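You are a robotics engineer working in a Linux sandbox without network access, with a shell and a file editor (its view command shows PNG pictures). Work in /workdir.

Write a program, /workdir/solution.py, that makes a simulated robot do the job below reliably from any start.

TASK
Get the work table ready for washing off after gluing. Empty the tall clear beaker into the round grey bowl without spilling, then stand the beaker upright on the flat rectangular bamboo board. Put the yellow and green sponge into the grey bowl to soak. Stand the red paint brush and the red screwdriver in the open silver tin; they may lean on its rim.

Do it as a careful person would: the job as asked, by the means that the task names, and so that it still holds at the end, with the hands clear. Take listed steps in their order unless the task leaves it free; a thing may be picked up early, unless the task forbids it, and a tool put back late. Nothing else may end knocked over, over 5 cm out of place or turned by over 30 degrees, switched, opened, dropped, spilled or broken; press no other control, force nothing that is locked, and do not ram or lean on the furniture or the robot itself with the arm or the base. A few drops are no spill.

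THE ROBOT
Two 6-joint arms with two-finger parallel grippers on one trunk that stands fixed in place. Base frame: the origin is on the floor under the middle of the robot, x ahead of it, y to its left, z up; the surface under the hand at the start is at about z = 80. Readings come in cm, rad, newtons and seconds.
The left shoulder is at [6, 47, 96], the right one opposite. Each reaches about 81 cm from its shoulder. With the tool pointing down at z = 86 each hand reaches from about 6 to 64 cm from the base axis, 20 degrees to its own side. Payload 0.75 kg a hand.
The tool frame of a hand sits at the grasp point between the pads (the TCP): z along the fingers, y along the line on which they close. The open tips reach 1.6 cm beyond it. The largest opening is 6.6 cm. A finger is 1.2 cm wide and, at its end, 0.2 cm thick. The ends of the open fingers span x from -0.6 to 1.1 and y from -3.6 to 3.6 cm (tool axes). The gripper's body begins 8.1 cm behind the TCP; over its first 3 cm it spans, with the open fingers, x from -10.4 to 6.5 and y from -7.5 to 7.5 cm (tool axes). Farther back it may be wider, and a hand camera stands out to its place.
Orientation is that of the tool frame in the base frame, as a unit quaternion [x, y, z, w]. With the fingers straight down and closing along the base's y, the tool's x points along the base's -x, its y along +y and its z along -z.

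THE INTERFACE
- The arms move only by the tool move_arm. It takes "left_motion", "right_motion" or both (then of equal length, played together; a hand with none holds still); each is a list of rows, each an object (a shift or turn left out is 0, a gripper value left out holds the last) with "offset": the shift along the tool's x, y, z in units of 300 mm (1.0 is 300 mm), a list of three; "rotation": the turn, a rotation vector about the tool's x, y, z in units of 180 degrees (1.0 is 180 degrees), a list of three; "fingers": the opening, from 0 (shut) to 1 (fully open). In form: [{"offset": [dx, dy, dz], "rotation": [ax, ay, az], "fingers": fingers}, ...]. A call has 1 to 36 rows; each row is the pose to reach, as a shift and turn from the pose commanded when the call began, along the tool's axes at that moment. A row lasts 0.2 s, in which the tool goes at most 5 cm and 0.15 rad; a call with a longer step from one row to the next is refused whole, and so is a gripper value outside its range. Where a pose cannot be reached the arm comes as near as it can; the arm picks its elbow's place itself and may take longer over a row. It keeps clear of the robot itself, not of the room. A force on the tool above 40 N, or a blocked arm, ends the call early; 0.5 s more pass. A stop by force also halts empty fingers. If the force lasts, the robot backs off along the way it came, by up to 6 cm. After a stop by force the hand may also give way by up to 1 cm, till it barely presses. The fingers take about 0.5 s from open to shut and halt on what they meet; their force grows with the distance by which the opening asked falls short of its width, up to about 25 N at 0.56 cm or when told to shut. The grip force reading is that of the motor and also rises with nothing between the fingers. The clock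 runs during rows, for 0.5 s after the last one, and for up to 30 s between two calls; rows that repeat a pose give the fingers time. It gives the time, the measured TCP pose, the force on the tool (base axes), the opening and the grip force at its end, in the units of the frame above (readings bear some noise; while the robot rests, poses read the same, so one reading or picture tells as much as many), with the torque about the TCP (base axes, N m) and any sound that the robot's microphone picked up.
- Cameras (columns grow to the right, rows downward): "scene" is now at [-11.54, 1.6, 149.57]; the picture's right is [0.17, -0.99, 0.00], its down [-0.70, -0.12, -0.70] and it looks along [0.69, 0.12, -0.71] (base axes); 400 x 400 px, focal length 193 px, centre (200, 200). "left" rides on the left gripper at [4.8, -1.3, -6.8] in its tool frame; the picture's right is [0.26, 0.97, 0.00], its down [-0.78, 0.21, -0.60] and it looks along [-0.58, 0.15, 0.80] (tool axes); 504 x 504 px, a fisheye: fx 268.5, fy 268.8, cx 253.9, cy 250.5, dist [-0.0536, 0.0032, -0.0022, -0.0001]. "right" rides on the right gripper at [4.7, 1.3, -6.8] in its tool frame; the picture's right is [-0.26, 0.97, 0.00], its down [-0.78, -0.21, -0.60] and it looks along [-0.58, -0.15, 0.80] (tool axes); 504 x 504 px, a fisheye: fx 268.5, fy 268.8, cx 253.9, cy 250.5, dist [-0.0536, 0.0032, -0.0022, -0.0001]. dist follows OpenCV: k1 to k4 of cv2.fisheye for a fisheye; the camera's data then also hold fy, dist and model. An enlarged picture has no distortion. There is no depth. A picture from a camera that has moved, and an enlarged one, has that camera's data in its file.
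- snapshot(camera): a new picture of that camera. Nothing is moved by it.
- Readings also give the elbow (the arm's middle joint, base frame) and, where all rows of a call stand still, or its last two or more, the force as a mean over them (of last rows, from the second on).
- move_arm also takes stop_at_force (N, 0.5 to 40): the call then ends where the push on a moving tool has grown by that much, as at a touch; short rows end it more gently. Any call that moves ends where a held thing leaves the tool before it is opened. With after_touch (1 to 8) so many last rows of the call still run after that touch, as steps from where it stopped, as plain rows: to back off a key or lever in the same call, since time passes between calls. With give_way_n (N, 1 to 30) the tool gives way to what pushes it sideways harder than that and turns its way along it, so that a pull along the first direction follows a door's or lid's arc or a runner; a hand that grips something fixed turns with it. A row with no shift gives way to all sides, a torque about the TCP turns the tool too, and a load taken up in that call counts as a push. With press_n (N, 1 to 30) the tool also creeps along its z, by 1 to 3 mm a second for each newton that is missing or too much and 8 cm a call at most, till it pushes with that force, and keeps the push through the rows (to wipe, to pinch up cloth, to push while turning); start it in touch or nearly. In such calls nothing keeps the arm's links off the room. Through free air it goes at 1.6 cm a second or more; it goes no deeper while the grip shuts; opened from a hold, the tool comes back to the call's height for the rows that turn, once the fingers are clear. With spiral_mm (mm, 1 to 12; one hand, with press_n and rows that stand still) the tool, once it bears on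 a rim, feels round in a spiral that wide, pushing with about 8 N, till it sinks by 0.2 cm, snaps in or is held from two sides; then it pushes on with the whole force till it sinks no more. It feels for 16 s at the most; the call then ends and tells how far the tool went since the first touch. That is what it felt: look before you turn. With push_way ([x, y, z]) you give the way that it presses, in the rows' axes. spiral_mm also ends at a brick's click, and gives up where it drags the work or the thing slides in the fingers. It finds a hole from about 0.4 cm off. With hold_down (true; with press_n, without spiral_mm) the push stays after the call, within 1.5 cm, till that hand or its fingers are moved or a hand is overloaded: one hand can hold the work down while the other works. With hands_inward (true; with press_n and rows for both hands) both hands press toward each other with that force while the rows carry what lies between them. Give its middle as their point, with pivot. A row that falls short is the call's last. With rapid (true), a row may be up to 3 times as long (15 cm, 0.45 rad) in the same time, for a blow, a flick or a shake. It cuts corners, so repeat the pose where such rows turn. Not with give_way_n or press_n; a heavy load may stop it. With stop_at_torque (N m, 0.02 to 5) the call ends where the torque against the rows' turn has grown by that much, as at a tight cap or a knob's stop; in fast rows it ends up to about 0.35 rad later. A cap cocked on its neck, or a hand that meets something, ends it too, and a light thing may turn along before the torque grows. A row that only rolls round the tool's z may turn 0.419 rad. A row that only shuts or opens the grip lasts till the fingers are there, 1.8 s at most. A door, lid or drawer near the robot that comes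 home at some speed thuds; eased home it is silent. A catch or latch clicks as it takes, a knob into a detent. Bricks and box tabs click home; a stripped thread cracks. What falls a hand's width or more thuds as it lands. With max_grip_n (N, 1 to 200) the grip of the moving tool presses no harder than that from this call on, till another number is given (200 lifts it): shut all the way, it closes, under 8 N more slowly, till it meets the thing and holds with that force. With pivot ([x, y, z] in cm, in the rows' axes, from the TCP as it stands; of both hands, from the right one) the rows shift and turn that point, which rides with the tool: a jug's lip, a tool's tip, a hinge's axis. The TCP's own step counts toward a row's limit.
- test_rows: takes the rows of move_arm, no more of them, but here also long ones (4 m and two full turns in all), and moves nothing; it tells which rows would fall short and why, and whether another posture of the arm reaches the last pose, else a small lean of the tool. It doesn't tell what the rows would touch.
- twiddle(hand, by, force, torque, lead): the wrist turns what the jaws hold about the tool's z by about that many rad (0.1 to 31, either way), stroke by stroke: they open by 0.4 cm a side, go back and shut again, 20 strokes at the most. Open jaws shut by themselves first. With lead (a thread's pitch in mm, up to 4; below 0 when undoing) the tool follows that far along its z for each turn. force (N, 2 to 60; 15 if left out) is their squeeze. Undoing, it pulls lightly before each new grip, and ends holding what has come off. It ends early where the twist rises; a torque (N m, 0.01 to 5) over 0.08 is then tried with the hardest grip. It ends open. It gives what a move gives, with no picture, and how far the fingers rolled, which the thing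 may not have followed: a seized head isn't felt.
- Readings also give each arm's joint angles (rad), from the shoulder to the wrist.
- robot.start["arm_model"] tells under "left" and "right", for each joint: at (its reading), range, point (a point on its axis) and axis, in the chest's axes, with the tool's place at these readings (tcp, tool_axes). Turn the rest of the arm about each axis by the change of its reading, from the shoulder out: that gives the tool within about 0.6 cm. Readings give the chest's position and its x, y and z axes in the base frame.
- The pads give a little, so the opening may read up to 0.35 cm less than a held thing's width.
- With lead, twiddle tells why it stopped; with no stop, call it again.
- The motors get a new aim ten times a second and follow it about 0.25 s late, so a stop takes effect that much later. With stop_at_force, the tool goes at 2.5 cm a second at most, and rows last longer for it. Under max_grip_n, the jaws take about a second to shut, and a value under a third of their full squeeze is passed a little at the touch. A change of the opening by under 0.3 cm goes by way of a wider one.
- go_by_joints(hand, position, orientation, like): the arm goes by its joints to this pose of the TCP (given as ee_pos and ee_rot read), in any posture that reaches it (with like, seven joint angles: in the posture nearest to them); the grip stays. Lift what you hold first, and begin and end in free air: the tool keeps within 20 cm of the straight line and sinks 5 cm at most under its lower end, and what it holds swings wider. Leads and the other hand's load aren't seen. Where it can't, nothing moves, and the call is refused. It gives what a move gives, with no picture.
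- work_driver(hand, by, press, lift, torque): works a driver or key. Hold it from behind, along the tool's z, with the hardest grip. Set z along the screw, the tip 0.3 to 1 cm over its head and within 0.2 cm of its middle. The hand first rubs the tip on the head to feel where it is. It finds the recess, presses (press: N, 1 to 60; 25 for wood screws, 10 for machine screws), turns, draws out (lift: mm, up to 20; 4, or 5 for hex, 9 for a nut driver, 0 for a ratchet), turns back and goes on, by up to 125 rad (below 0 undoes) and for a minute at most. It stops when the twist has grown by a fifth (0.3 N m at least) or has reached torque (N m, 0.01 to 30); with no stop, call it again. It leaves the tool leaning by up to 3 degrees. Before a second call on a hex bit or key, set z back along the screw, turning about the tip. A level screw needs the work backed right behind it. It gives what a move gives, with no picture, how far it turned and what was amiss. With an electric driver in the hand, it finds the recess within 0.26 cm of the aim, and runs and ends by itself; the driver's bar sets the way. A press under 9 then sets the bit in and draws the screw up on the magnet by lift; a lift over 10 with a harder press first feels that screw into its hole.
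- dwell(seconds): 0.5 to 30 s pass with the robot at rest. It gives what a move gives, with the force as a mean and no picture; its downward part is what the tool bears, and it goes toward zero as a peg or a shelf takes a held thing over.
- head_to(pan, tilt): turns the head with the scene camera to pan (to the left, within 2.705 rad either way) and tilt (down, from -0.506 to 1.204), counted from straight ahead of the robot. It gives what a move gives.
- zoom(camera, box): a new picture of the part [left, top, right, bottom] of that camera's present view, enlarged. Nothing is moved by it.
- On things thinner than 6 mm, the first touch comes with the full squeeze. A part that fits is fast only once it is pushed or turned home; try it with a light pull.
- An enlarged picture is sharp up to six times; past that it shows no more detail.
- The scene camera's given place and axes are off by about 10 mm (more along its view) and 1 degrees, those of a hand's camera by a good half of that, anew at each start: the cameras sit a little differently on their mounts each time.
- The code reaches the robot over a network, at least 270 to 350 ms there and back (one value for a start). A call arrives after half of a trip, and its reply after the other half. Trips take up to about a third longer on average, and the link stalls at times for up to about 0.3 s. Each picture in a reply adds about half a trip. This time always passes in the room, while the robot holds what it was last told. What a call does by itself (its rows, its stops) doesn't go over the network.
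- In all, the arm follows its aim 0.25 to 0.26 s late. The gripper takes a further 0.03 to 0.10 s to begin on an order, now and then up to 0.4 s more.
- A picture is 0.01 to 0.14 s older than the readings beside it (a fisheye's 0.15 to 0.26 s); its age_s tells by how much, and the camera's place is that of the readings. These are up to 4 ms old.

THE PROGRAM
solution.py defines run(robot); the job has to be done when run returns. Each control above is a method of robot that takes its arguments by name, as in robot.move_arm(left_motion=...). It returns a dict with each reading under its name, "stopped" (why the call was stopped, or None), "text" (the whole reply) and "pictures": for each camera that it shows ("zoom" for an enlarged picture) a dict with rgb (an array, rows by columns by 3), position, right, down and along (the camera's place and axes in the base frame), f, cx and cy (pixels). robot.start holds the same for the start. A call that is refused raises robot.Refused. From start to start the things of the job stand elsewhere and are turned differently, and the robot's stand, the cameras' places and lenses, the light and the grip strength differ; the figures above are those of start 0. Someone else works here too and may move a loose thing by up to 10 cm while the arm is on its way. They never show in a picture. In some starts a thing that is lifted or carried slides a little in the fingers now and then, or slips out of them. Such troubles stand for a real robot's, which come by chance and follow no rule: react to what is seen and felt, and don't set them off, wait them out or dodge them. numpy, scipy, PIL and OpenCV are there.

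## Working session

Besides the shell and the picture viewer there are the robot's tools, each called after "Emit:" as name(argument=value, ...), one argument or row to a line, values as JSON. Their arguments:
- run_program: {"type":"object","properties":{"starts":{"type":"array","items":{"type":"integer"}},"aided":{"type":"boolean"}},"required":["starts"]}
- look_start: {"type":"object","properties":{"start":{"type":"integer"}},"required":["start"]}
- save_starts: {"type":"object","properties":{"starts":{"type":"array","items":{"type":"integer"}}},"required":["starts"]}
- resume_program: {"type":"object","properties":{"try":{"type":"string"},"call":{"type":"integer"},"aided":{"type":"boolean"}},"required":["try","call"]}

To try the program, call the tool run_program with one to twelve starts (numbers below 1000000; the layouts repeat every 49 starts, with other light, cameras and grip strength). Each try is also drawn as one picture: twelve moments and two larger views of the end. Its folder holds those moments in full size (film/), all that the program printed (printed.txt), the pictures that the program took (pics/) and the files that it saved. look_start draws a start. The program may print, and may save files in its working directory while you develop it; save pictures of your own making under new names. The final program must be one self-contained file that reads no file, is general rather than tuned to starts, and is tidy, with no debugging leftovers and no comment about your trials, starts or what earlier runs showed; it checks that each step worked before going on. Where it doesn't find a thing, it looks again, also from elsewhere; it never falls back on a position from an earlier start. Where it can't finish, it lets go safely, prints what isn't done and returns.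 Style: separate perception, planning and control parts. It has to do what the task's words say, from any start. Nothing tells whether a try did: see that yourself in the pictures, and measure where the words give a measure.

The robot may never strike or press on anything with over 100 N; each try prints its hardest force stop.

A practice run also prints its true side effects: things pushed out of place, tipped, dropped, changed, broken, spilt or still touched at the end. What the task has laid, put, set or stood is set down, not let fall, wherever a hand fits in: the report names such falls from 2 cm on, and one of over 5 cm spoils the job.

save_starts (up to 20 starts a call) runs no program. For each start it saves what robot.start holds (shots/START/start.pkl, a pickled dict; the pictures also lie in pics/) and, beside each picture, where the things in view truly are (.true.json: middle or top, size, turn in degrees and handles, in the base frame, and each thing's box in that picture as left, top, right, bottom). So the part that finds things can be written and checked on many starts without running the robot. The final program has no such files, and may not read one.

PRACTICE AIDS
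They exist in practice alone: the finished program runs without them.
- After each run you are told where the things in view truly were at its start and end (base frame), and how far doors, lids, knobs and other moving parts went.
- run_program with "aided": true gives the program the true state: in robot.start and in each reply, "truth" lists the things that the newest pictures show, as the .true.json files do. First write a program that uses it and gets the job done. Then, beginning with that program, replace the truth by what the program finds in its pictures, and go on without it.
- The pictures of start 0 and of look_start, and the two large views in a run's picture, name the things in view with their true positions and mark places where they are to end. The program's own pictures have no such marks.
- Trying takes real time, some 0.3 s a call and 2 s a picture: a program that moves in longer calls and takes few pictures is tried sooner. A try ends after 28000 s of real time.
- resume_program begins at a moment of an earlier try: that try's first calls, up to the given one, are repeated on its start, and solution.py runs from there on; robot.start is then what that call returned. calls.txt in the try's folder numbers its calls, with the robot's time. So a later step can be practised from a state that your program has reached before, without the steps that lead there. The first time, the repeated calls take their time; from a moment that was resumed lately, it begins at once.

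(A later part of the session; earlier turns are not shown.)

```bash
cd /workdir; cat src/a_geometry.py src/b_models.py src/c_camera.py
```

```text
"""Clear the gluing table: empty the beaker, soak the sponge, stand the two tools in the tin.

Lengths are in cm, angles in rad, places in the robot's base frame.
Parts: geometry and models, perception, planning, control, and the job itself.
"""
import time
from dataclasses import dataclass, field, replace
from itertools import combinations, product

import cv2
import numpy as np
from scipy.optimize import least_squares
from scipy.spatial.transform import Rotation

# ======================================================================================
# Geometry and models
# ======================================================================================

TABLE = 80.0
DEG = np.pi / 180
UP = np.array([0.0, 0.0, 1.0])


class Trouble(Exception):
    """A step did not go as planned; the message tells what was seen or felt."""


def unit(v):
    v = np.asarray(v, float)
    return v / (np.linalg.norm(v, axis=-1, keepdims=True) + 1e-12)


def heading(angle):
    return np.array([np.cos(angle), np.sin(angle), 0.0])


def bearing(v):
    return float(np.arctan2(v[1], v[0]))


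def wrap(angle, period=2 * np.pi):
    return (angle + period / 2) % period - period / 2


def at_height(point, z):
    return np.array([point[0], point[1], z], float)


def rot_x(a):
    c, s = np.cos(a), np.sin(a)
    return np.array([[1, 0, 0], [0, c, -s], [0, s, c]])


def rot_y(a):
    c, s = np.cos(a), np.sin(a)
    return np.array([[c, 0, s], [0, 1, 0], [-s, 0, c]])


def rot_z(a):
    c, s = np.cos(a), np.sin(a)
    return np.array([[c, -s, 0], [s, c, 0], [0, 0, 1]])


def tipped(toward, angle):
    """The turn that tips an upright thing's top by an angle toward a compass direction."""
    return rot_z(toward) @ rot_y(angle) @ rot_z(-toward)


def turn_of(vector):
    return cv2.Rodrigues(np.asarray(vector, float))[0]


def vector_of(turn):
    return cv2.Rodrigues(np.ascontiguousarray(turn))[0].ravel()


def drum(low, low_radius, high, high_radius):
    """Corners of an upright cone section."""
    spokes = np.array([heading(a) for a in np.arange(0, 360, 15) * DEG])
    return np.vstack([spokes * r + UP * z for z, r in
                      zip(np.linspace(low, high, 4), np.linspace(low_radius, high_radius, 4))])


def slab(length, width, low, high, bevel):
    """Corners of a flat block with cut corners."""
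    x, y = length / 2, width / 2
    quarter = [(x, 0), (x, y - bevel), (x - bevel, y), (x / 2, y), (0, y)]
    return np.array([(i * u, j * v, z) for (u, v), i, j, z in product(quarter, (-1, 1), (-1, 1), (low, high))])


def shank(colour, *sections):
    """Convex pieces of a long part, from its sections (place along it, half width, half height)."""
    angles = np.arange(22.5, 360, 45) * DEG
    rings = [np.column_stack([np.full(8, x), 1.08 * w * np.cos(angles), 1.08 * h * np.sin(angles)])
             for x, w, h in sections]
    return [(colour, np.vstack(pair)) for pair in zip(rings, rings[1:])]


@dataclass
class Model:
    """A kind of thing about its middle: size, convex parts by colour, and the ways it can lie."""
    size: tuple
    parts: list
    period: float = 0.0             # the turn after which it looks the same; 0 if it is round
    foot_radius: float = 0.0        # of open vessels only
    rolls: tuple = (0.0,)
    least_match: float = 0.6


BEAKER, BOWL, BOARD, SPONGE = "beaker", "bowl", "board", "sponge"
BRUSH, DRIVER, TIN = "paint brush", "screwdriver", "tin"
HOLDER = {BEAKER: BOARD, SPONGE: BOWL, BRUSH: TIN, DRIVER: TIN}

MODELS = {
    BOWL: Model((14.4, 14.4, 6.0), [("slate", drum(-3, 6.3, 3, 7.15))], foot_radius=6.1),
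    BOARD: Model((20.0, 14.0, 1.9), [("bamboo", slab(20, 14, -0.6, 0.95, 0.1))], np.pi),
    TIN: Model((7.3, 7.3, 8.5), [("dark", drum(4.25, 3.5, 4.25, 3.5)), ("steel", drum(-4.25, 3.6, 4.1, 3.6))],
               foot_radius=3.6, least_match=0.76),
    SPONGE: Model((9.0, 6.0, 3.2), [("green", slab(9, 6, 0.9, 1.6, 0.5)), ("yellow", slab(9, 6, -1.6, 0.9, 0.5))],
                  np.pi, rolls=(0.0, np.pi, np.pi / 2, -np.pi / 2)),
    BRUSH: Model((16.5, 3.8, 1.2),
                 shank("red", (-8.25, 0.35, 0.3), (-7.6, 0.8, 0.45), (-6.4, 1.0, 0.5), (-2.6, 0.55, 0.4),
                       (-1.4, 0.8, 0.45), (1.25, 1.7, 0.55))
                 + shank(None, (1.3, 1.85, 0.6), (3.9, 1.85, 0.6))
                 + shank("dark", (4.0, 1.85, 0.5), (6.1, 1.9, 0.45), (8.2, 1.9, 0.3)), 2 * np.pi),
    DRIVER: Model((13.5, 2.3, 2.2),
                  shank("pink", (-6.75, 0.8, 0.8), (-6.2, 1.1, 1.1), (-1.2, 1.12, 1.12), (1.25, 0.9, 0.9))
                  + shank("thin", (1.5, 0.35, 0.35), (4.1, 0.27, 0.27), (6.7, 0.25, 0.25)), 2 * np.pi),
    BEAKER: Model((9.0, 9.0, 12.0), [("water", drum(-4.9, 3.7, -3.15, 3.8)), (None, drum(-6, 3.75, 6, 4.5))],
                  foot_radius=3.75),
}


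@dataclass
class Thing:
    """A thing with its pose, in the base frame or, while it is held, in the hand's."""
    name: str
    middle: np.ndarray
    axes: np.ndarray

    @classmethod
    def lying(cls, name, place, yaw=0.0, roll=0.0, on=TABLE):
        axes = rot_z(yaw) @ rot_x(roll)
        return cls(name, at_height(place, on + np.abs(axes[2]) @ MODELS[name].size / 2), axes)

    @property
    def model(self):
        return MODELS[self.name]

    @property
    def half(self):
        return np.array(self.model.size) / 2

    @property
    def top(self):
        return self.middle[2] + np.abs(self.axes[2]) @ self.half

    @property
    def yaw(self):
        return bearing(self.axes[:, 0])

    def place(self, points):
        return self.middle + np.asarray(points) @ self.axes.T

    def skin(self):
        return self.place(np.vstack([corners for _, corners in self.model.parts]))

    def nudged(self, shift=(0, 0, 0), turn=(0, 0, 0)):
        return Thing(self.name, self.middle + shift, turn_of(turn) @ self.axes)

    def in_hand(self, tcp, axes):
        return Thing(self.name, axes.T @ (self.middle - tcp), axes.T @ self.axes)

    def in_room(self, tcp, axes):
        return Thing(self.name, tcp + axes @ self.middle, axes @ self.axes)

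    def apart_from(self, other):
        """How far its farthest point lies from where it does in another pose on the table."""
        turn = abs(wrap(self.yaw - other.yaw, self.model.period)) if self.model.period else 0.0
        return np.linalg.norm(self.middle - other.middle) + turn * self.half[0]

    def distance(self, points):
        """Distance of points from a vessel's wall, or from the box round any other thing."""
        local, half = (points - self.middle) @ self.axes, self.half
        if self.model.foot_radius:
            foot = np.array([self.model.foot_radius, -half[2]])
            wall = half[1:] - foot
            section = np.stack([np.hypot(local[..., 0], local[..., 1]), local[..., 2]], -1) - foot
            along = np.clip(section @ wall / (wall @ wall), 0, 1)
            return np.linalg.norm(section - along[..., None] * wall, axis=-1)
        beyond = np.abs(local) - half
        return np.linalg.norm(np.maximum(beyond, 0), axis=-1) + np.minimum(beyond.max(-1), 0)


class ArmModel:
    """Kinematics and bulk of one arm; `q` are its six joint angles."""
    UPPER, FORE, HAND, BEND = 30.594, 30.0, 19.98, 0.1974
    EASY, REACH = 55.0, 59.0        # spans from shoulder to wrist; beyond EASY, friction reads as a high force
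    OPEN, TIP = 6.6, 1.6
    LIMITS = np.array([[-1.9, 1.9], [-1.6, 1.2], [0.3, 3.0], [-1.5, 1.5], [-1.75, 2.15], [-3.0, 3.0]])
    FINGERS = np.array([(i * x, j * y, z, radius) for i, j, (x, y, z, radius) in product((-1, 1), (-1, 1), [
        (0.2, 0.25, 1.1, 0.5), (0.45, 0.4, -0.2, 0.75), (0.9, 0.7, -1.8, 0.95), (1.25, 0.95, -3.5, 1.25),
        (1.6, 1.15, -5.3, 1.5), (0.9, 1.15, -7.2, 1.6)])])
    BODY = np.array([(x, y, -9.6, 2.0) for x, y in product((-1.6, 1.6), (-6, -3, 0, 3, 6))]
                    + [(5.2, -1.5, -7.6, 1.9), (-5.5, 0, -12, 3), (-9.2, 0, -12.2, 3.2), (0, 0, -14, 4.2)])

    def __init__(self, side):
        self.side = side
        self.mirror = 1 if side == "left" else -1
        self.shoulder = np.array([6.0, 47.0 * self.mirror, 96.0])
        self.signs = np.array([-self.mirror, 1, 1, -self.mirror, 1, -self.mirror])

    def chain(self, q):
        """Elbow, wrist, TCP and the tool's axes."""
        q = q * self.signs
        swing = rot_z(q[0])
        forearm = swing @ rot_y(q[1] + q[2])
        axes = forearm @ rot_z(q[3]) @ rot_y(q[4]) @ rot_z(q[5])
        elbow = self.shoulder + self.UPPER * swing @ rot_y(q[1] + self.BEND)[:, 2]
        wrist = elbow + self.FORE * forearm[:, 2]
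        return elbow, wrist, wrist + self.HAND * axes[:, 2], axes

    def pose(self, q):
        return self.chain(q)[2:]

    def joints(self, tcp, axes):
        """The elbow-up posture with an unflipped wrist for a pose, or None."""
        wrist = tcp - self.HAND * axes[:, 2] - self.shoulder
        span = np.linalg.norm(wrist)
        if not 15 < span < self.REACH + 0.6:
            return None
        swing, slope = bearing(wrist), np.arccos(wrist[2] / span)
        upper = slope - np.arccos((self.UPPER ** 2 + span ** 2 - self.FORE ** 2) / (2 * self.UPPER * span))
        fore = slope + np.arccos((self.FORE ** 2 + span ** 2 - self.UPPER ** 2) / (2 * self.FORE * span))
        rest = (rot_z(swing) @ rot_y(fore)).T @ axes
        twist = wrap(bearing(rest[:, 2]), np.pi) if abs(rest[1, 2]) > 1e-7 else 0.0
        rest = rot_z(-twist) @ rest
        q = self.signs * [swing, upper - self.BEND, fore - upper + self.BEND, twist,
                          np.arctan2(rest[0, 2], rest[2, 2]), np.arctan2(rest[1, 0], rest[1, 1])]
        return q if ((q > self.LIMITS[:, 0]) & (q < self.LIMITS[:, 1])).all() else None

    def span(self, tcp, axes):
        return np.linalg.norm(tcp - self.HAND * axes[:, 2] - self.shoulder)

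    def drawn_in(self, tcp, axes, span=0.0):
        """The TCP, moved level toward the shoulder till the arm's span is this one or an easy one."""
        wrist = tcp - self.HAND * axes[:, 2] - self.shoulder
        level, span = at_height(wrist, 0), np.clip(span, self.EASY, self.REACH + 0.5)
        return tcp - max(np.linalg.norm(level) - np.sqrt(max(span ** 2 - wrist[2] ** 2, 0)), 0) * unit(level)

    def shifted(self, tcp, axes, offset, turn):
        """A pose moved, swinging along with the arm, and turned about the fingertips."""
        swung = rot_z(bearing(tcp + offset - self.shoulder) - bearing(tcp - self.shoulder)) @ axes
        turned = turn_of(turn) @ swung
        return tcp + offset + self.TIP * (swung - turned)[:, 2], turned

    def in_plane(self, tcp, pitch=0.0, roll=0.0):
        """Tool axes with the fingers in the arm's plane, raised outward by `pitch` from straight down."""
        return rot_z(bearing(tcp - self.shoulder)) @ rot_y(np.pi - pitch) @ rot_z(roll)

    def balls(self, q, width):
        """Middles and radii of balls that cover the arm, those of the fingers first."""
        elbow, wrist, tcp, axes = self.chain(q)
        hand = np.vstack([self.FINGERS, self.BODY * [1, self.mirror, 1, 1]])
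        hand[:len(self.FINGERS), 1] += np.sign(self.FINGERS[:, 1]) * width / 2
        links = np.vstack([np.linspace(wrist, elbow, 9), np.linspace(elbow, self.shoulder, 9)[1:5]])
        return (np.vstack([tcp + hand[:, :3] @ axes.T, links]),
                np.concatenate([hand[:, 3], np.full(len(links), 4.2)]))


# ======================================================================================
# Perception: cameras
# ======================================================================================

class Camera:
    """A picture with its camera; `fix` is a correction (shift, turn) in the camera's own axes."""

    def __init__(self, picture, fix=None):
        self.picture = picture
        self.rgb = picture["rgb"]
        self.eye = np.array(picture["position"], float)
        axes = np.column_stack([picture["right"], picture["down"], picture["along"]])
        self.axes = turn_of(vector_of(axes))
        if fix is not None:
            self.eye = self.eye + self.axes @ fix[:3]
            self.axes = self.axes @ turn_of(fix[3:])
        self.focal = np.array([picture["f"], picture.get("fy", picture["f"])])
        self.centre = np.array([picture["cx"], picture["cy"]]) - 0.5
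        self.fisheye = picture.get("dist")

    def project(self, points):
        local = (np.asarray(points, float) - self.eye) @ self.axes
        if self.fisheye is None:
            return local[..., :2] / np.maximum(local[..., 2:], 1e-3) * self.focal + self.centre
        radius = np.linalg.norm(local[..., :2], axis=-1, keepdims=True) + 1e-9
        angle = np.arctan2(radius, local[..., 2:])
        bent = angle * np.polyval([*self.fisheye[::-1], 1.0], angle ** 2)
        return local[..., :2] / radius * bent * self.focal + self.centre

    def shows(self, pixels, margin=0.0):
        last = np.array(self.rgb.shape[1::-1]) - 1
        return ((pixels >= margin) & (pixels <= last - margin)).all(-1)

    def across(self, points, tangents):
        """Pixels of an outline, and its directions along and across in the picture."""
        pixels = self.project(points)
        along = unit(self.project(points + 0.01 * tangents) - pixels)
        return pixels, along, along[:, ::-1] * [1, -1]


def sample(image, pixels):
    pixels = np.asarray(pixels, np.float32)
    if pixels.ndim == 2:
        return sample(image, pixels[None])[0]
    return cv2.remap(image, pixels[..., 0], pixels[..., 1], cv2.INTER_LINEAR)


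def blurred(image, sigma):
    return cv2.GaussianBlur(np.asarray(image, np.float32), (0, 0), sigma)


def ramp(value, low, high):
    return np.clip((value - low) / (high - low), 0, 1)


def paint(canvas, pixels, value):
    hull = cv2.convexHull(np.round(np.clip(pixels, -4000, 4000) * 16).astype(np.int32))
    cv2.fillConvexPoly(canvas, hull, value, cv2.LINE_8, 4)


def line_outline(*ends, count=12):
    """Points and tangents along straight edges, each given by its two ends."""
    steps = np.linspace(0.08, 0.92, count)[:, None]
    ends = np.array(ends, float)
    return (np.vstack([a + (b - a) * steps for a, b in ends]),
            np.repeat(unit(ends[:, 1] - ends[:, 0]), count, axis=0))


def circle_outline(middle, radius, count=60):
    spokes = np.array([heading(a) for a in np.arange(count) * 2 * np.pi / count])
    return middle + radius * spokes, np.cross(UP, spokes)


def find_edges(camera, image, outline, reach):
    """Look across an outline for the strongest edge within `reach` pixels.

    In a one-channel image only rising edges count. Gives pixels, normals and strengths.
    """
    pixels, along, normal = camera.across(*outline)
    steps = np.arange(-reach - 1, reach + 1.01, 0.5)
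    lines = pixels[:, None] + steps[None, :, None] * normal[:, None]
    profile = sum(sample(image, lines + k * along[:, None]) for k in (-3, -1, 1, 3)) / 4
    slope = profile[:, 2:] - profile[:, :-2]
    if slope.ndim == 3:
        slope = np.linalg.norm(slope, axis=2)
    steps = steps[1:-1]
    best = np.argmax((slope * np.exp(-0.5 * (steps / reach) ** 2))[:, 1:-1], axis=1) + 1
    before, peak, after = (slope[np.arange(len(best)), best + k] for k in (-1, 0, 1))
    bend = np.minimum(before - 2 * peak + after, -1e-9)
    shift = steps[best] + 0.5 * np.clip(0.5 * (before - after) / bend, -1, 1)
    return pixels + shift[:, None] * normal, normal, peak * camera.shows(pixels, reach + 4)


def mount_outline(side):
    """Edges of the robot's own deck and shoulder plate, dark to bright across each."""
    plate, deck, cable_box = 84.43, 83.3, 88.96
    corners = [(16.24, 42.79, plate), (10.21, 36.76, plate), (1.79, 36.76, plate),
               (-2.95, 41.5, plate), (-11, 41.5, plate)]
    points, tangents = line_outline(*zip(corners[1:], corners),
                                    ((17.855, 44, deck), (17.855, 28, deck)),
                                    ((-11, 42.88, cable_box), (-2, 42.88, cable_box)))
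    return (points, tangents) if side == "left" else (points * [1, -1, 1], tangents * [-1, 1, -1])


def calibrate_head(pictures):
    """The head camera's mounting error, from a picture of each of the robot's shoulder plates."""
    spread = np.array([1, 1, 2, 0.02, 0.02, 0.02])
    views = [(picture, mount_outline(side)) for side, picture in pictures.items()]

    def best_shift(picture, outline):
        down, right = np.gradient(blurred(np.log(picture["rgb"].mean(2) + 10), 2))
        pixels, _, normal = Camera(picture).across(*outline)
        tries = pixels + np.array(list(product(range(-80, 81, 2), repeat=2)))[:, None]
        rise = sample(right, tries) * normal[:, 0] + sample(down, tries) * normal[:, 1]
        return tries[np.clip(rise, -0.005, 0.025).mean(1).argmax()]

    def rough_misfit(fix):
        return np.concatenate([(Camera(picture, fix).project(outline[0]) - pixels).mean(0) / 2
                               for (picture, outline), pixels in zip(views, shifted)] + [fix / spread])

    def misfit(fix):
        gaps = [((Camera(picture, fix).project(outline[0]) - pixels) * normal).sum(1)[strength > 1]
                for (picture, outline), (pixels, normal, strength) in zip(views, edges)]
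        return np.concatenate(gaps + [0.2 * fix / spread])

    shifted = [best_shift(*view) for view in views]
    fix = least_squares(rough_misfit, np.zeros(6), x_scale=spread).x
    for reach in (8, 4, 2):
        edges = [find_edges(Camera(picture, fix), blurred(picture["rgb"].mean(2), 0.8), outline, reach)
                 for picture, outline in views]
        fix = least_squares(misfit, fix, x_scale=spread, loss="cauchy", f_scale=reach / 4).x
    if np.sum(np.abs(misfit(fix)) < 0.6) < 80:
        raise Trouble("the head camera does not show the robot's shoulder plates clearly")
    return fix


def calibrate_hand(pictures, tcp, axes):
    """A hand camera's mounting error, and the pixels its open fingers cover.

    The fingers are what stays dark in pictures from several places; the last one is from the given pose.
    """
    light = np.max([blurred(p["rgb"].max(2) / np.percentile(p["rgb"], 95), 0.7) for p in pictures], axis=0)
    dark = ramp(light, 0.7, 0.3).astype(np.float32)
    camera, half, reach = Camera(pictures[-1]), 16, 55
    tips, seen = [], []
    for side in (-1, 1):
        wedge = tcp + (np.array([[0.6, 3.3, 1.6], [-0.6, 3.3, 1.6], [1.3, 4.0, -0.5]]) * [1, side, 1]) @ axes.T
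        pixels = camera.project(wedge)
        template = np.zeros((2 * half + 1,) * 2, np.float32)
        paint(template, 2 * (pixels - pixels[0]) + half, 1)
        patch = cv2.getRectSubPix(dark, (2 * (half + reach) + 1,) * 2, pixels[0].tolist())
        misfit, _, best, _ = cv2.minMaxLoc(cv2.matchTemplate(patch, template, cv2.TM_SQDIFF))
        if misfit > 0.05 * template.size:
            return None
        tips.append(wedge[0])
        seen.append(pixels[0] + best - reach)
    spread = np.array([0.5, 0.5, 0.8, 0.01, 0.01, 0.01])
    fit = least_squares(lambda fix: np.append(Camera(pictures[-1], fix).project(tips) - seen, fix / spread),
                        np.zeros(6), x_scale=spread)
    return (fit.x, cv2.dilate(dark, np.ones((5, 5), np.uint8)) > 0.6) if fit.cost < 14 else None
```

```bash
cd /workdir; cat src/d_find.py src/e_scene.py
```

```text
# ======================================================================================
# Perception: things
# ======================================================================================

def colour_cast(images):
    """The colour that the white table has in these pictures, scaled to a mean of 1."""
    pixels = np.vstack([image[::3, ::3].reshape(-1, 3) for image in images]).astype(float)
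    pixels = pixels[pixels.max(1) < 245]
    pixels = pixels[pixels.min(1) > np.percentile(pixels.min(1), 80)]
    return np.median(pixels / pixels.mean(1, keepdims=True), axis=0)


def colour_maps(rgb, cast):
    """For each colour of the models, how well every pixel agrees with it (0 to 1)."""
    image = blurred(rgb / cast, 0.7) + 2
    light = image.mean(2) / np.percentile(image.min(2), 90)
    r, g, b = np.moveaxis(image, 2, 0)
    red, yellow = (r - g) / (r + g), (g - b) / (g + b)
    blue = blurred((b - r) / (b + r), 1.0)
    cyan = blurred(0.35 * yellow - red, 1.0) * ramp(np.hypot(red, yellow), 0.12, 0.09)
    plain = ramp(np.hypot(red, yellow), 0.16, 0.09)
    reddish = ramp(red, 0.16, 0.28) * ramp(yellow, 0.13, 0.08)
    rosy = ramp(blurred(yellow * reddish, 2) / (blurred(reddish, 2) + 1e-3), -0.005, -0.035)
    disc = cv2.getStructuringElement(cv2.MORPH_ELLIPSE, (11, 11))
    ridge = cv2.morphologyEx(light, cv2.MORPH_CLOSE, disc) - cv2.morphologyEx(light, cv2.MORPH_OPEN, disc)
    maps = {
        "red": reddish * (1 - 0.7 * rosy),
        "pink": reddish * (0.3 + 0.7 * rosy),
        "green": ramp(red, -0.05, -0.11) * ramp(yellow, 0.02, 0.06),
        "yellow": ramp(yellow, 0.08, 0.14) * ramp(np.abs(red - 0.015), 0.07, 0.045),
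        "bamboo": ramp(yellow, 0.07, 0.12) * ramp(np.abs(red - 0.07), 0.09, 0.065) * ramp(light, 0.3, 0.4),
        "slate": ramp(cyan, 0.008, 0.02) * ramp(blue, 0.02, 0.04) * ramp(light, 0.25, 0.35),
        "water": ramp(cyan, 0.011, 0.022) * ramp(light, 0.4, 0.55),
        "dark": ramp(light, 0.48, 0.36) * ramp(np.hypot(red, yellow), 0.22, 0.14),
        "sodden": ramp(yellow - red, 0.04, 0.08),
        "robot": ramp(light, 0.6, 0.5) * ramp(np.hypot(red, yellow), 0.2, 0.12),
        "steel": ramp(np.abs(light - 0.58), 0.26, 0.18) * ramp(np.abs(blue + 0.02), 0.07, 0.04) * plain,
        "thin": cv2.dilate(ramp(ridge, 0.1, 0.25) * plain, np.ones((3, 3), np.uint8)),
        "table": ramp(light, 0.55, 0.65) * ramp(np.abs(blue + 0.04), 0.08, 0.06),
        "tint": yellow,
        "glare": blurred(np.median(rgb, axis=2), 0.7) > 252,
    }
    return {name: values.astype(np.float32) for name, values in maps.items()}


def climb(score, steps, rounds):
    """The changes, one for each step size, that give the best score; by ever shorter strides."""
    best = np.zeros(len(steps))
    straight = np.eye(len(steps))
    slanted = [(a + sign * b) * 0.7 for a, b in combinations(straight, 2) for sign in (1, -1)]
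    directions = straight, np.array(slanted)
    top = score(best)
    for scale in 0.5 ** np.arange(rounds):
        for sweep in range(10):
            before = top
            for stride in directions[sweep % 2] * steps * scale:
                for tried in (best + stride, best - stride):
                    value = score(tried)
                    if value > top:
                        best, top = tried, value
                        break
            if top == before and sweep:
                break
    return best


@dataclass
class Sighting:
    thing: Thing
    match: float                    # how well its outlines and colours agree, where it can be seen
    seen: float                     # the share of it that can be seen

    @property
    def score(self):
        return self.match * self.seen ** 0.3

    @property
    def sure(self):
        return self.seen > 0.35 and self.match > self.thing.model.least_match


class View:
    """One picture, in which things are found by drawing their models and comparing colours."""

    def __init__(self, camera, cast):
        self.camera = camera
        self.colours = colour_maps(camera.rgb, cast)
        self.unblocked = np.ones(camera.rgb.shape[:2], np.uint8)
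        self.counted = self.unblocked

    def pixels_per_cm(self, point):
        ends = self.camera.project([point, point + self.camera.axes[:, 0]])
        return float(np.linalg.norm(ends[1] - ends[0]))

    def block(self, middles, radii):
        """Take what is dark within these balls to be the robot, behind which nothing is seen."""
        robot = np.zeros_like(self.unblocked)
        for middle, radius in zip(middles, radii):
            centre = np.clip(self.camera.project(middle), -4000, 4000).astype(int)
            cv2.circle(robot, centre.tolist(), int(min(radius * self.pixels_per_cm(middle), 400)), 1, -1)
        robot &= self.colours["robot"] > 0.5
        self.unblocked &= 1 - cv2.dilate(robot, np.ones((3, 3), np.uint8))

    def leave_out(self, things=(), wall_of=None):
        """From now on pay no heed to these things' pixels, nor to the near wall of a vessel."""
        covered = np.zeros_like(self.unblocked)
        if wall_of is not None:
            radius, _, rim = wall_of.half
            paint(covered, self.camera.project(wall_of.skin()), 1)
            paint(covered, self.camera.project(wall_of.place(drum(rim, radius, rim, radius))), 0)
        for thing in things:
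            for colour, corners in thing.model.parts:
                if colour or thing.name != BEAKER:
                    paint(covered, self.camera.project(thing.place(corners)), 1)
        self.counted = self.unblocked & (1 - cv2.dilate(covered, np.ones((3, 3), np.uint8)))

    def compare(self, thing):
        parts = [(colour, thing.place(corners)) for colour, corners in thing.model.parts if colour]
        parts.sort(key=lambda part: -np.linalg.norm(part[1].mean(0) - self.camera.eye))
        outlines = [self.camera.project(corners) for _, corners in parts]
        halo = int(np.clip(1.1 * self.pixels_per_cm(thing.middle), 3, 20))
        low = np.floor(np.vstack(outlines).min(0)).astype(int) - halo
        high = np.ceil(np.vstack(outlines).max(0)).astype(int) + halo
        first, last = np.maximum(low, 0), np.minimum(high, self.counted.shape[::-1])
        if (last <= first).any() or (high - low).max() > 800:
            return Sighting(thing, 0.0, 0.0)
        colours = sorted({colour for colour, _ in parts})
        drawing = np.zeros((high - low)[::-1], np.uint8)
        for (colour, _), outline in zip(parts, outlines):
            paint(drawing, outline - low, colours.index(colour) + 1)
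        areas = np.bincount(drawing.ravel(), minlength=len(colours) + 1)
        drawing = drawing[first[1] - low[1]:last[1] - low[1], first[0] - low[0]:last[0] - low[0]]
        window = np.s_[first[1]:last[1], first[0]:last[0]]
        counted, spread = self.counted[window] > 0, np.ones((2 * halo + 1,) * 2, np.uint8)
        totals = np.zeros(3)
        for label, colour in enumerate(colours, 1):
            inside, shown = drawing == label, self.colours[colour][window]
            around = (cv2.dilate(inside.view(np.uint8), spread) > 0) & ~inside & counted
            spill = shown[around].sum() / (np.count_nonzero(around) + 1) if colour not in ("thin", "steel") else 0
            inside &= counted
            if colour in ("water", "slate", "bamboo"):
                inside &= self.colours["glare"][window] == 0
            totals += (np.array([shown[inside].sum() * (1 - spill), np.count_nonzero(inside), areas[label]])
                       / np.sqrt(areas[label] + 30))
        return Sighting(thing, totals[0] / (totals[1] + 1e-6), totals[1] / (totals[2] + 1e-6))

    def refine(self, thing, rounds=5):
        """The best sighting near a pose, sliding and turning it on the table."""
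        def moved(change):
            return thing.nudged(rot_z(thing.yaw) @ at_height(change, 0), UP * change[2:].sum())

        steps = [0.8, 0.8] + [8 * DEG] * bool(thing.model.period)
        return self.compare(moved(climb(lambda change: self.compare(moved(change)).score, steps, rounds)))

    def search(self, name):
        """The best sighting of a thing anywhere on the table in this picture."""
        model = MODELS[name]
        grid = np.stack(np.meshgrid(np.arange(20.0, 80), np.arange(-70.0, 71), indexing="ij"), -1)
        best = Sighting(None, 0.0, 0.0)
        for roll in model.rolls:
            main = 1 if roll else 0
            colour = model.parts[main][0]
            patch = Thing.lying(name, (0, 0), 0, roll).place(np.vstack([c for k, c in model.parts if k == colour]))
            spot = (patch.min(0) + patch.max(0)) / 2
            pixels = self.camera.project(np.dstack([grid, np.full(grid.shape[:2], spot[2])]))
            shown = sample(blurred(self.colours[colour] * self.counted, 2), pixels)
            size = np.sqrt(np.ptp(patch[:, 0]) * np.ptp(patch[:, 1]))
            blobs = blurred(shown, size / 3) - blurred(shown, size / 1.5)
            peaks = np.argwhere((blobs == cv2.dilate(blobs, np.ones((5, 5), np.uint8))) & (blobs > 0.1))
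            for peak in sorted(map(tuple, peaks), key=lambda peak: -blobs[peak])[:4]:
                yaws = np.arange(0, model.period or 0.1, 15 * DEG)
                tries = [self.compare(Thing.lying(name, grid[peak] - (rot_z(yaw) @ spot)[:2], yaw, roll))
                         for yaw in yaws]
                for half in np.array_split(tries, min(len(tries), 2)):
                    start = max(half, key=lambda sighting: sighting.score)
                    if start.score > 0.25:
                        best = max(best, self.refine(start.thing, 2), key=lambda sighting: sighting.score)
            if best.score > 0.8:
                break
        return self.refine(best.thing) if best.thing else best


class Things(dict):
    def __missing__(self, name):
        raise Trouble(f"the {name} is out of sight")


@dataclass
class Scene:
    """What is known of the table: the things of the job, and where it is bare or cluttered."""
    things: Things = field(default_factory=Things)
    missed: dict = field(default_factory=dict)      # where things were when they were lost from sight
    stowed: set = field(default_factory=set)        # what has been put in or on its holder
    bare: np.ndarray = None
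    clutter: np.ndarray = None

    CORNER = np.array([15.0, -75.0])
    CELLS = np.dstack([*np.mgrid[15:91, -75:76], np.full((76, 151), TABLE)])
    CLUTTER_HEIGHT = 4.0

    def cell(self, points):
        index = np.clip(np.round(points[..., :2] - self.CORNER).astype(int), 0, np.array(self.bare.shape) - 1)
        return index[..., 0], index[..., 1]

    def floor(self, points):
        return TABLE + self.CLUTTER_HEIGHT * self.clutter[self.cell(points)]

    def bare_spots(self):
        return self.CELLS[::3, ::3][self.bare[::3, ::3]]

    def clear_of_others(self, thing):
        return all(other.distance(thing.skin()).min() > 2 for other in self.things.values() if other.name != thing.name)

    def has_room_for(self, thing):
        return self.bare[self.cell(thing.skin())].all() and self.clear_of_others(thing)

    def contents(self, holder):
        return [self.things[name] for name in sorted(self.stowed) if HOLDER[name] == holder]

    def stow(self, thing):
        self.things[thing.name] = thing
        self.stowed.add(thing.name)

    def over_holder(self, thing):
        holder = self.things.get(HOLDER[thing.name])
        return holder is not None and np.linalg.norm((thing.middle - holder.middle)[:2]) < holder.half[1] + 1

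    def supposing(self, thing):
        return replace(self, things={**self.things, thing.name: thing})

    def without(self, things):
        names = [thing.name for thing in things]
        return replace(self, things={name: thing for name, thing in self.things.items() if name not in names})

    def map_table(self, views):
        bare, clutter = np.zeros((2, *self.CELLS.shape[:2]), bool)
        for view in views:
            view.leave_out(self.things.values())
            pixels = view.camera.project(self.CELLS)
            seen, table = sample(view.counted, pixels) > 0, sample(view.colours["table"], pixels) > 0.5
            bare |= seen & table
            clutter |= seen & ~table
        block = np.ones((3, 3), np.uint8)
        self.bare = cv2.erode(cv2.morphologyEx(bare.view(np.uint8), cv2.MORPH_CLOSE, block), block) > 0
        self.clutter = cv2.dilate(cv2.morphologyEx((clutter & ~bare).view(np.uint8), cv2.MORPH_OPEN, block), block) > 0

    def update(self, views, held=(), names=tuple(MODELS)):
        """Find what lies on the table in these views. Gives the names of what has moved or gone."""
        changed = set()
        for name in names:
            if name in self.stowed or any(thing.name == name for thing in held):
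                continue
            for view in views:
                view.leave_out([thing for thing in self.things.values() if thing.name != name] + list(held))
            old = self.things.get(name)
            new = self.follow(old, views) if old else self.find(name, views)
            if new is old:
                continue
            changed.add(name)
            if new is None:
                self.missed[name] = self.things.pop(name)
                continue
            self.things[name] = new
            old = old or self.missed.pop(name, new)
            for rider in self.contents(name):
                self.things[rider.name] = rider.nudged(new.middle - old.middle)
        return changed

    def find(self, name, views):
        """The pose of a thing that the views show clearly, or well enough where it was missed; else None."""
        if not views or (name == BEAKER and BOWL not in self.things):       # the bowl can pass for water
            return None
        found = max((view.search(name) for view in views), key=lambda sighting: sighting.score)
        back = (name in self.missed and found.seen > 0.6 and found.match > MODELS[name].least_match - 0.15
                and found.thing.apart_from(self.missed[name]) < 2)
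        return found.thing if found.sure or back else None

    @staticmethod
    def follow(old, views):
        """A thing's pose now: the old one unless the views show that it is elsewhere, or gone (None)."""
        found = max((view.search(old.name) for view in views), key=lambda sighting: sighting.score)
        there = max((view.compare(old) for view in views), key=lambda sighting: sighting.seen)
        gone = there.seen > 0.45 and there.match < old.model.least_match - 0.15
        elsewhere = (found.sure and np.linalg.norm(found.thing.middle - old.middle) < 14
                     and found.thing.apart_from(old) > 0.5 and found.score > there.score + 0.08
                     and (found.match > there.match + 0.08 or there.seen < 0.2))
        if not gone and not elsewhere:
            return old
        return found.thing if found.sure and found.seen > 0.6 else None
```

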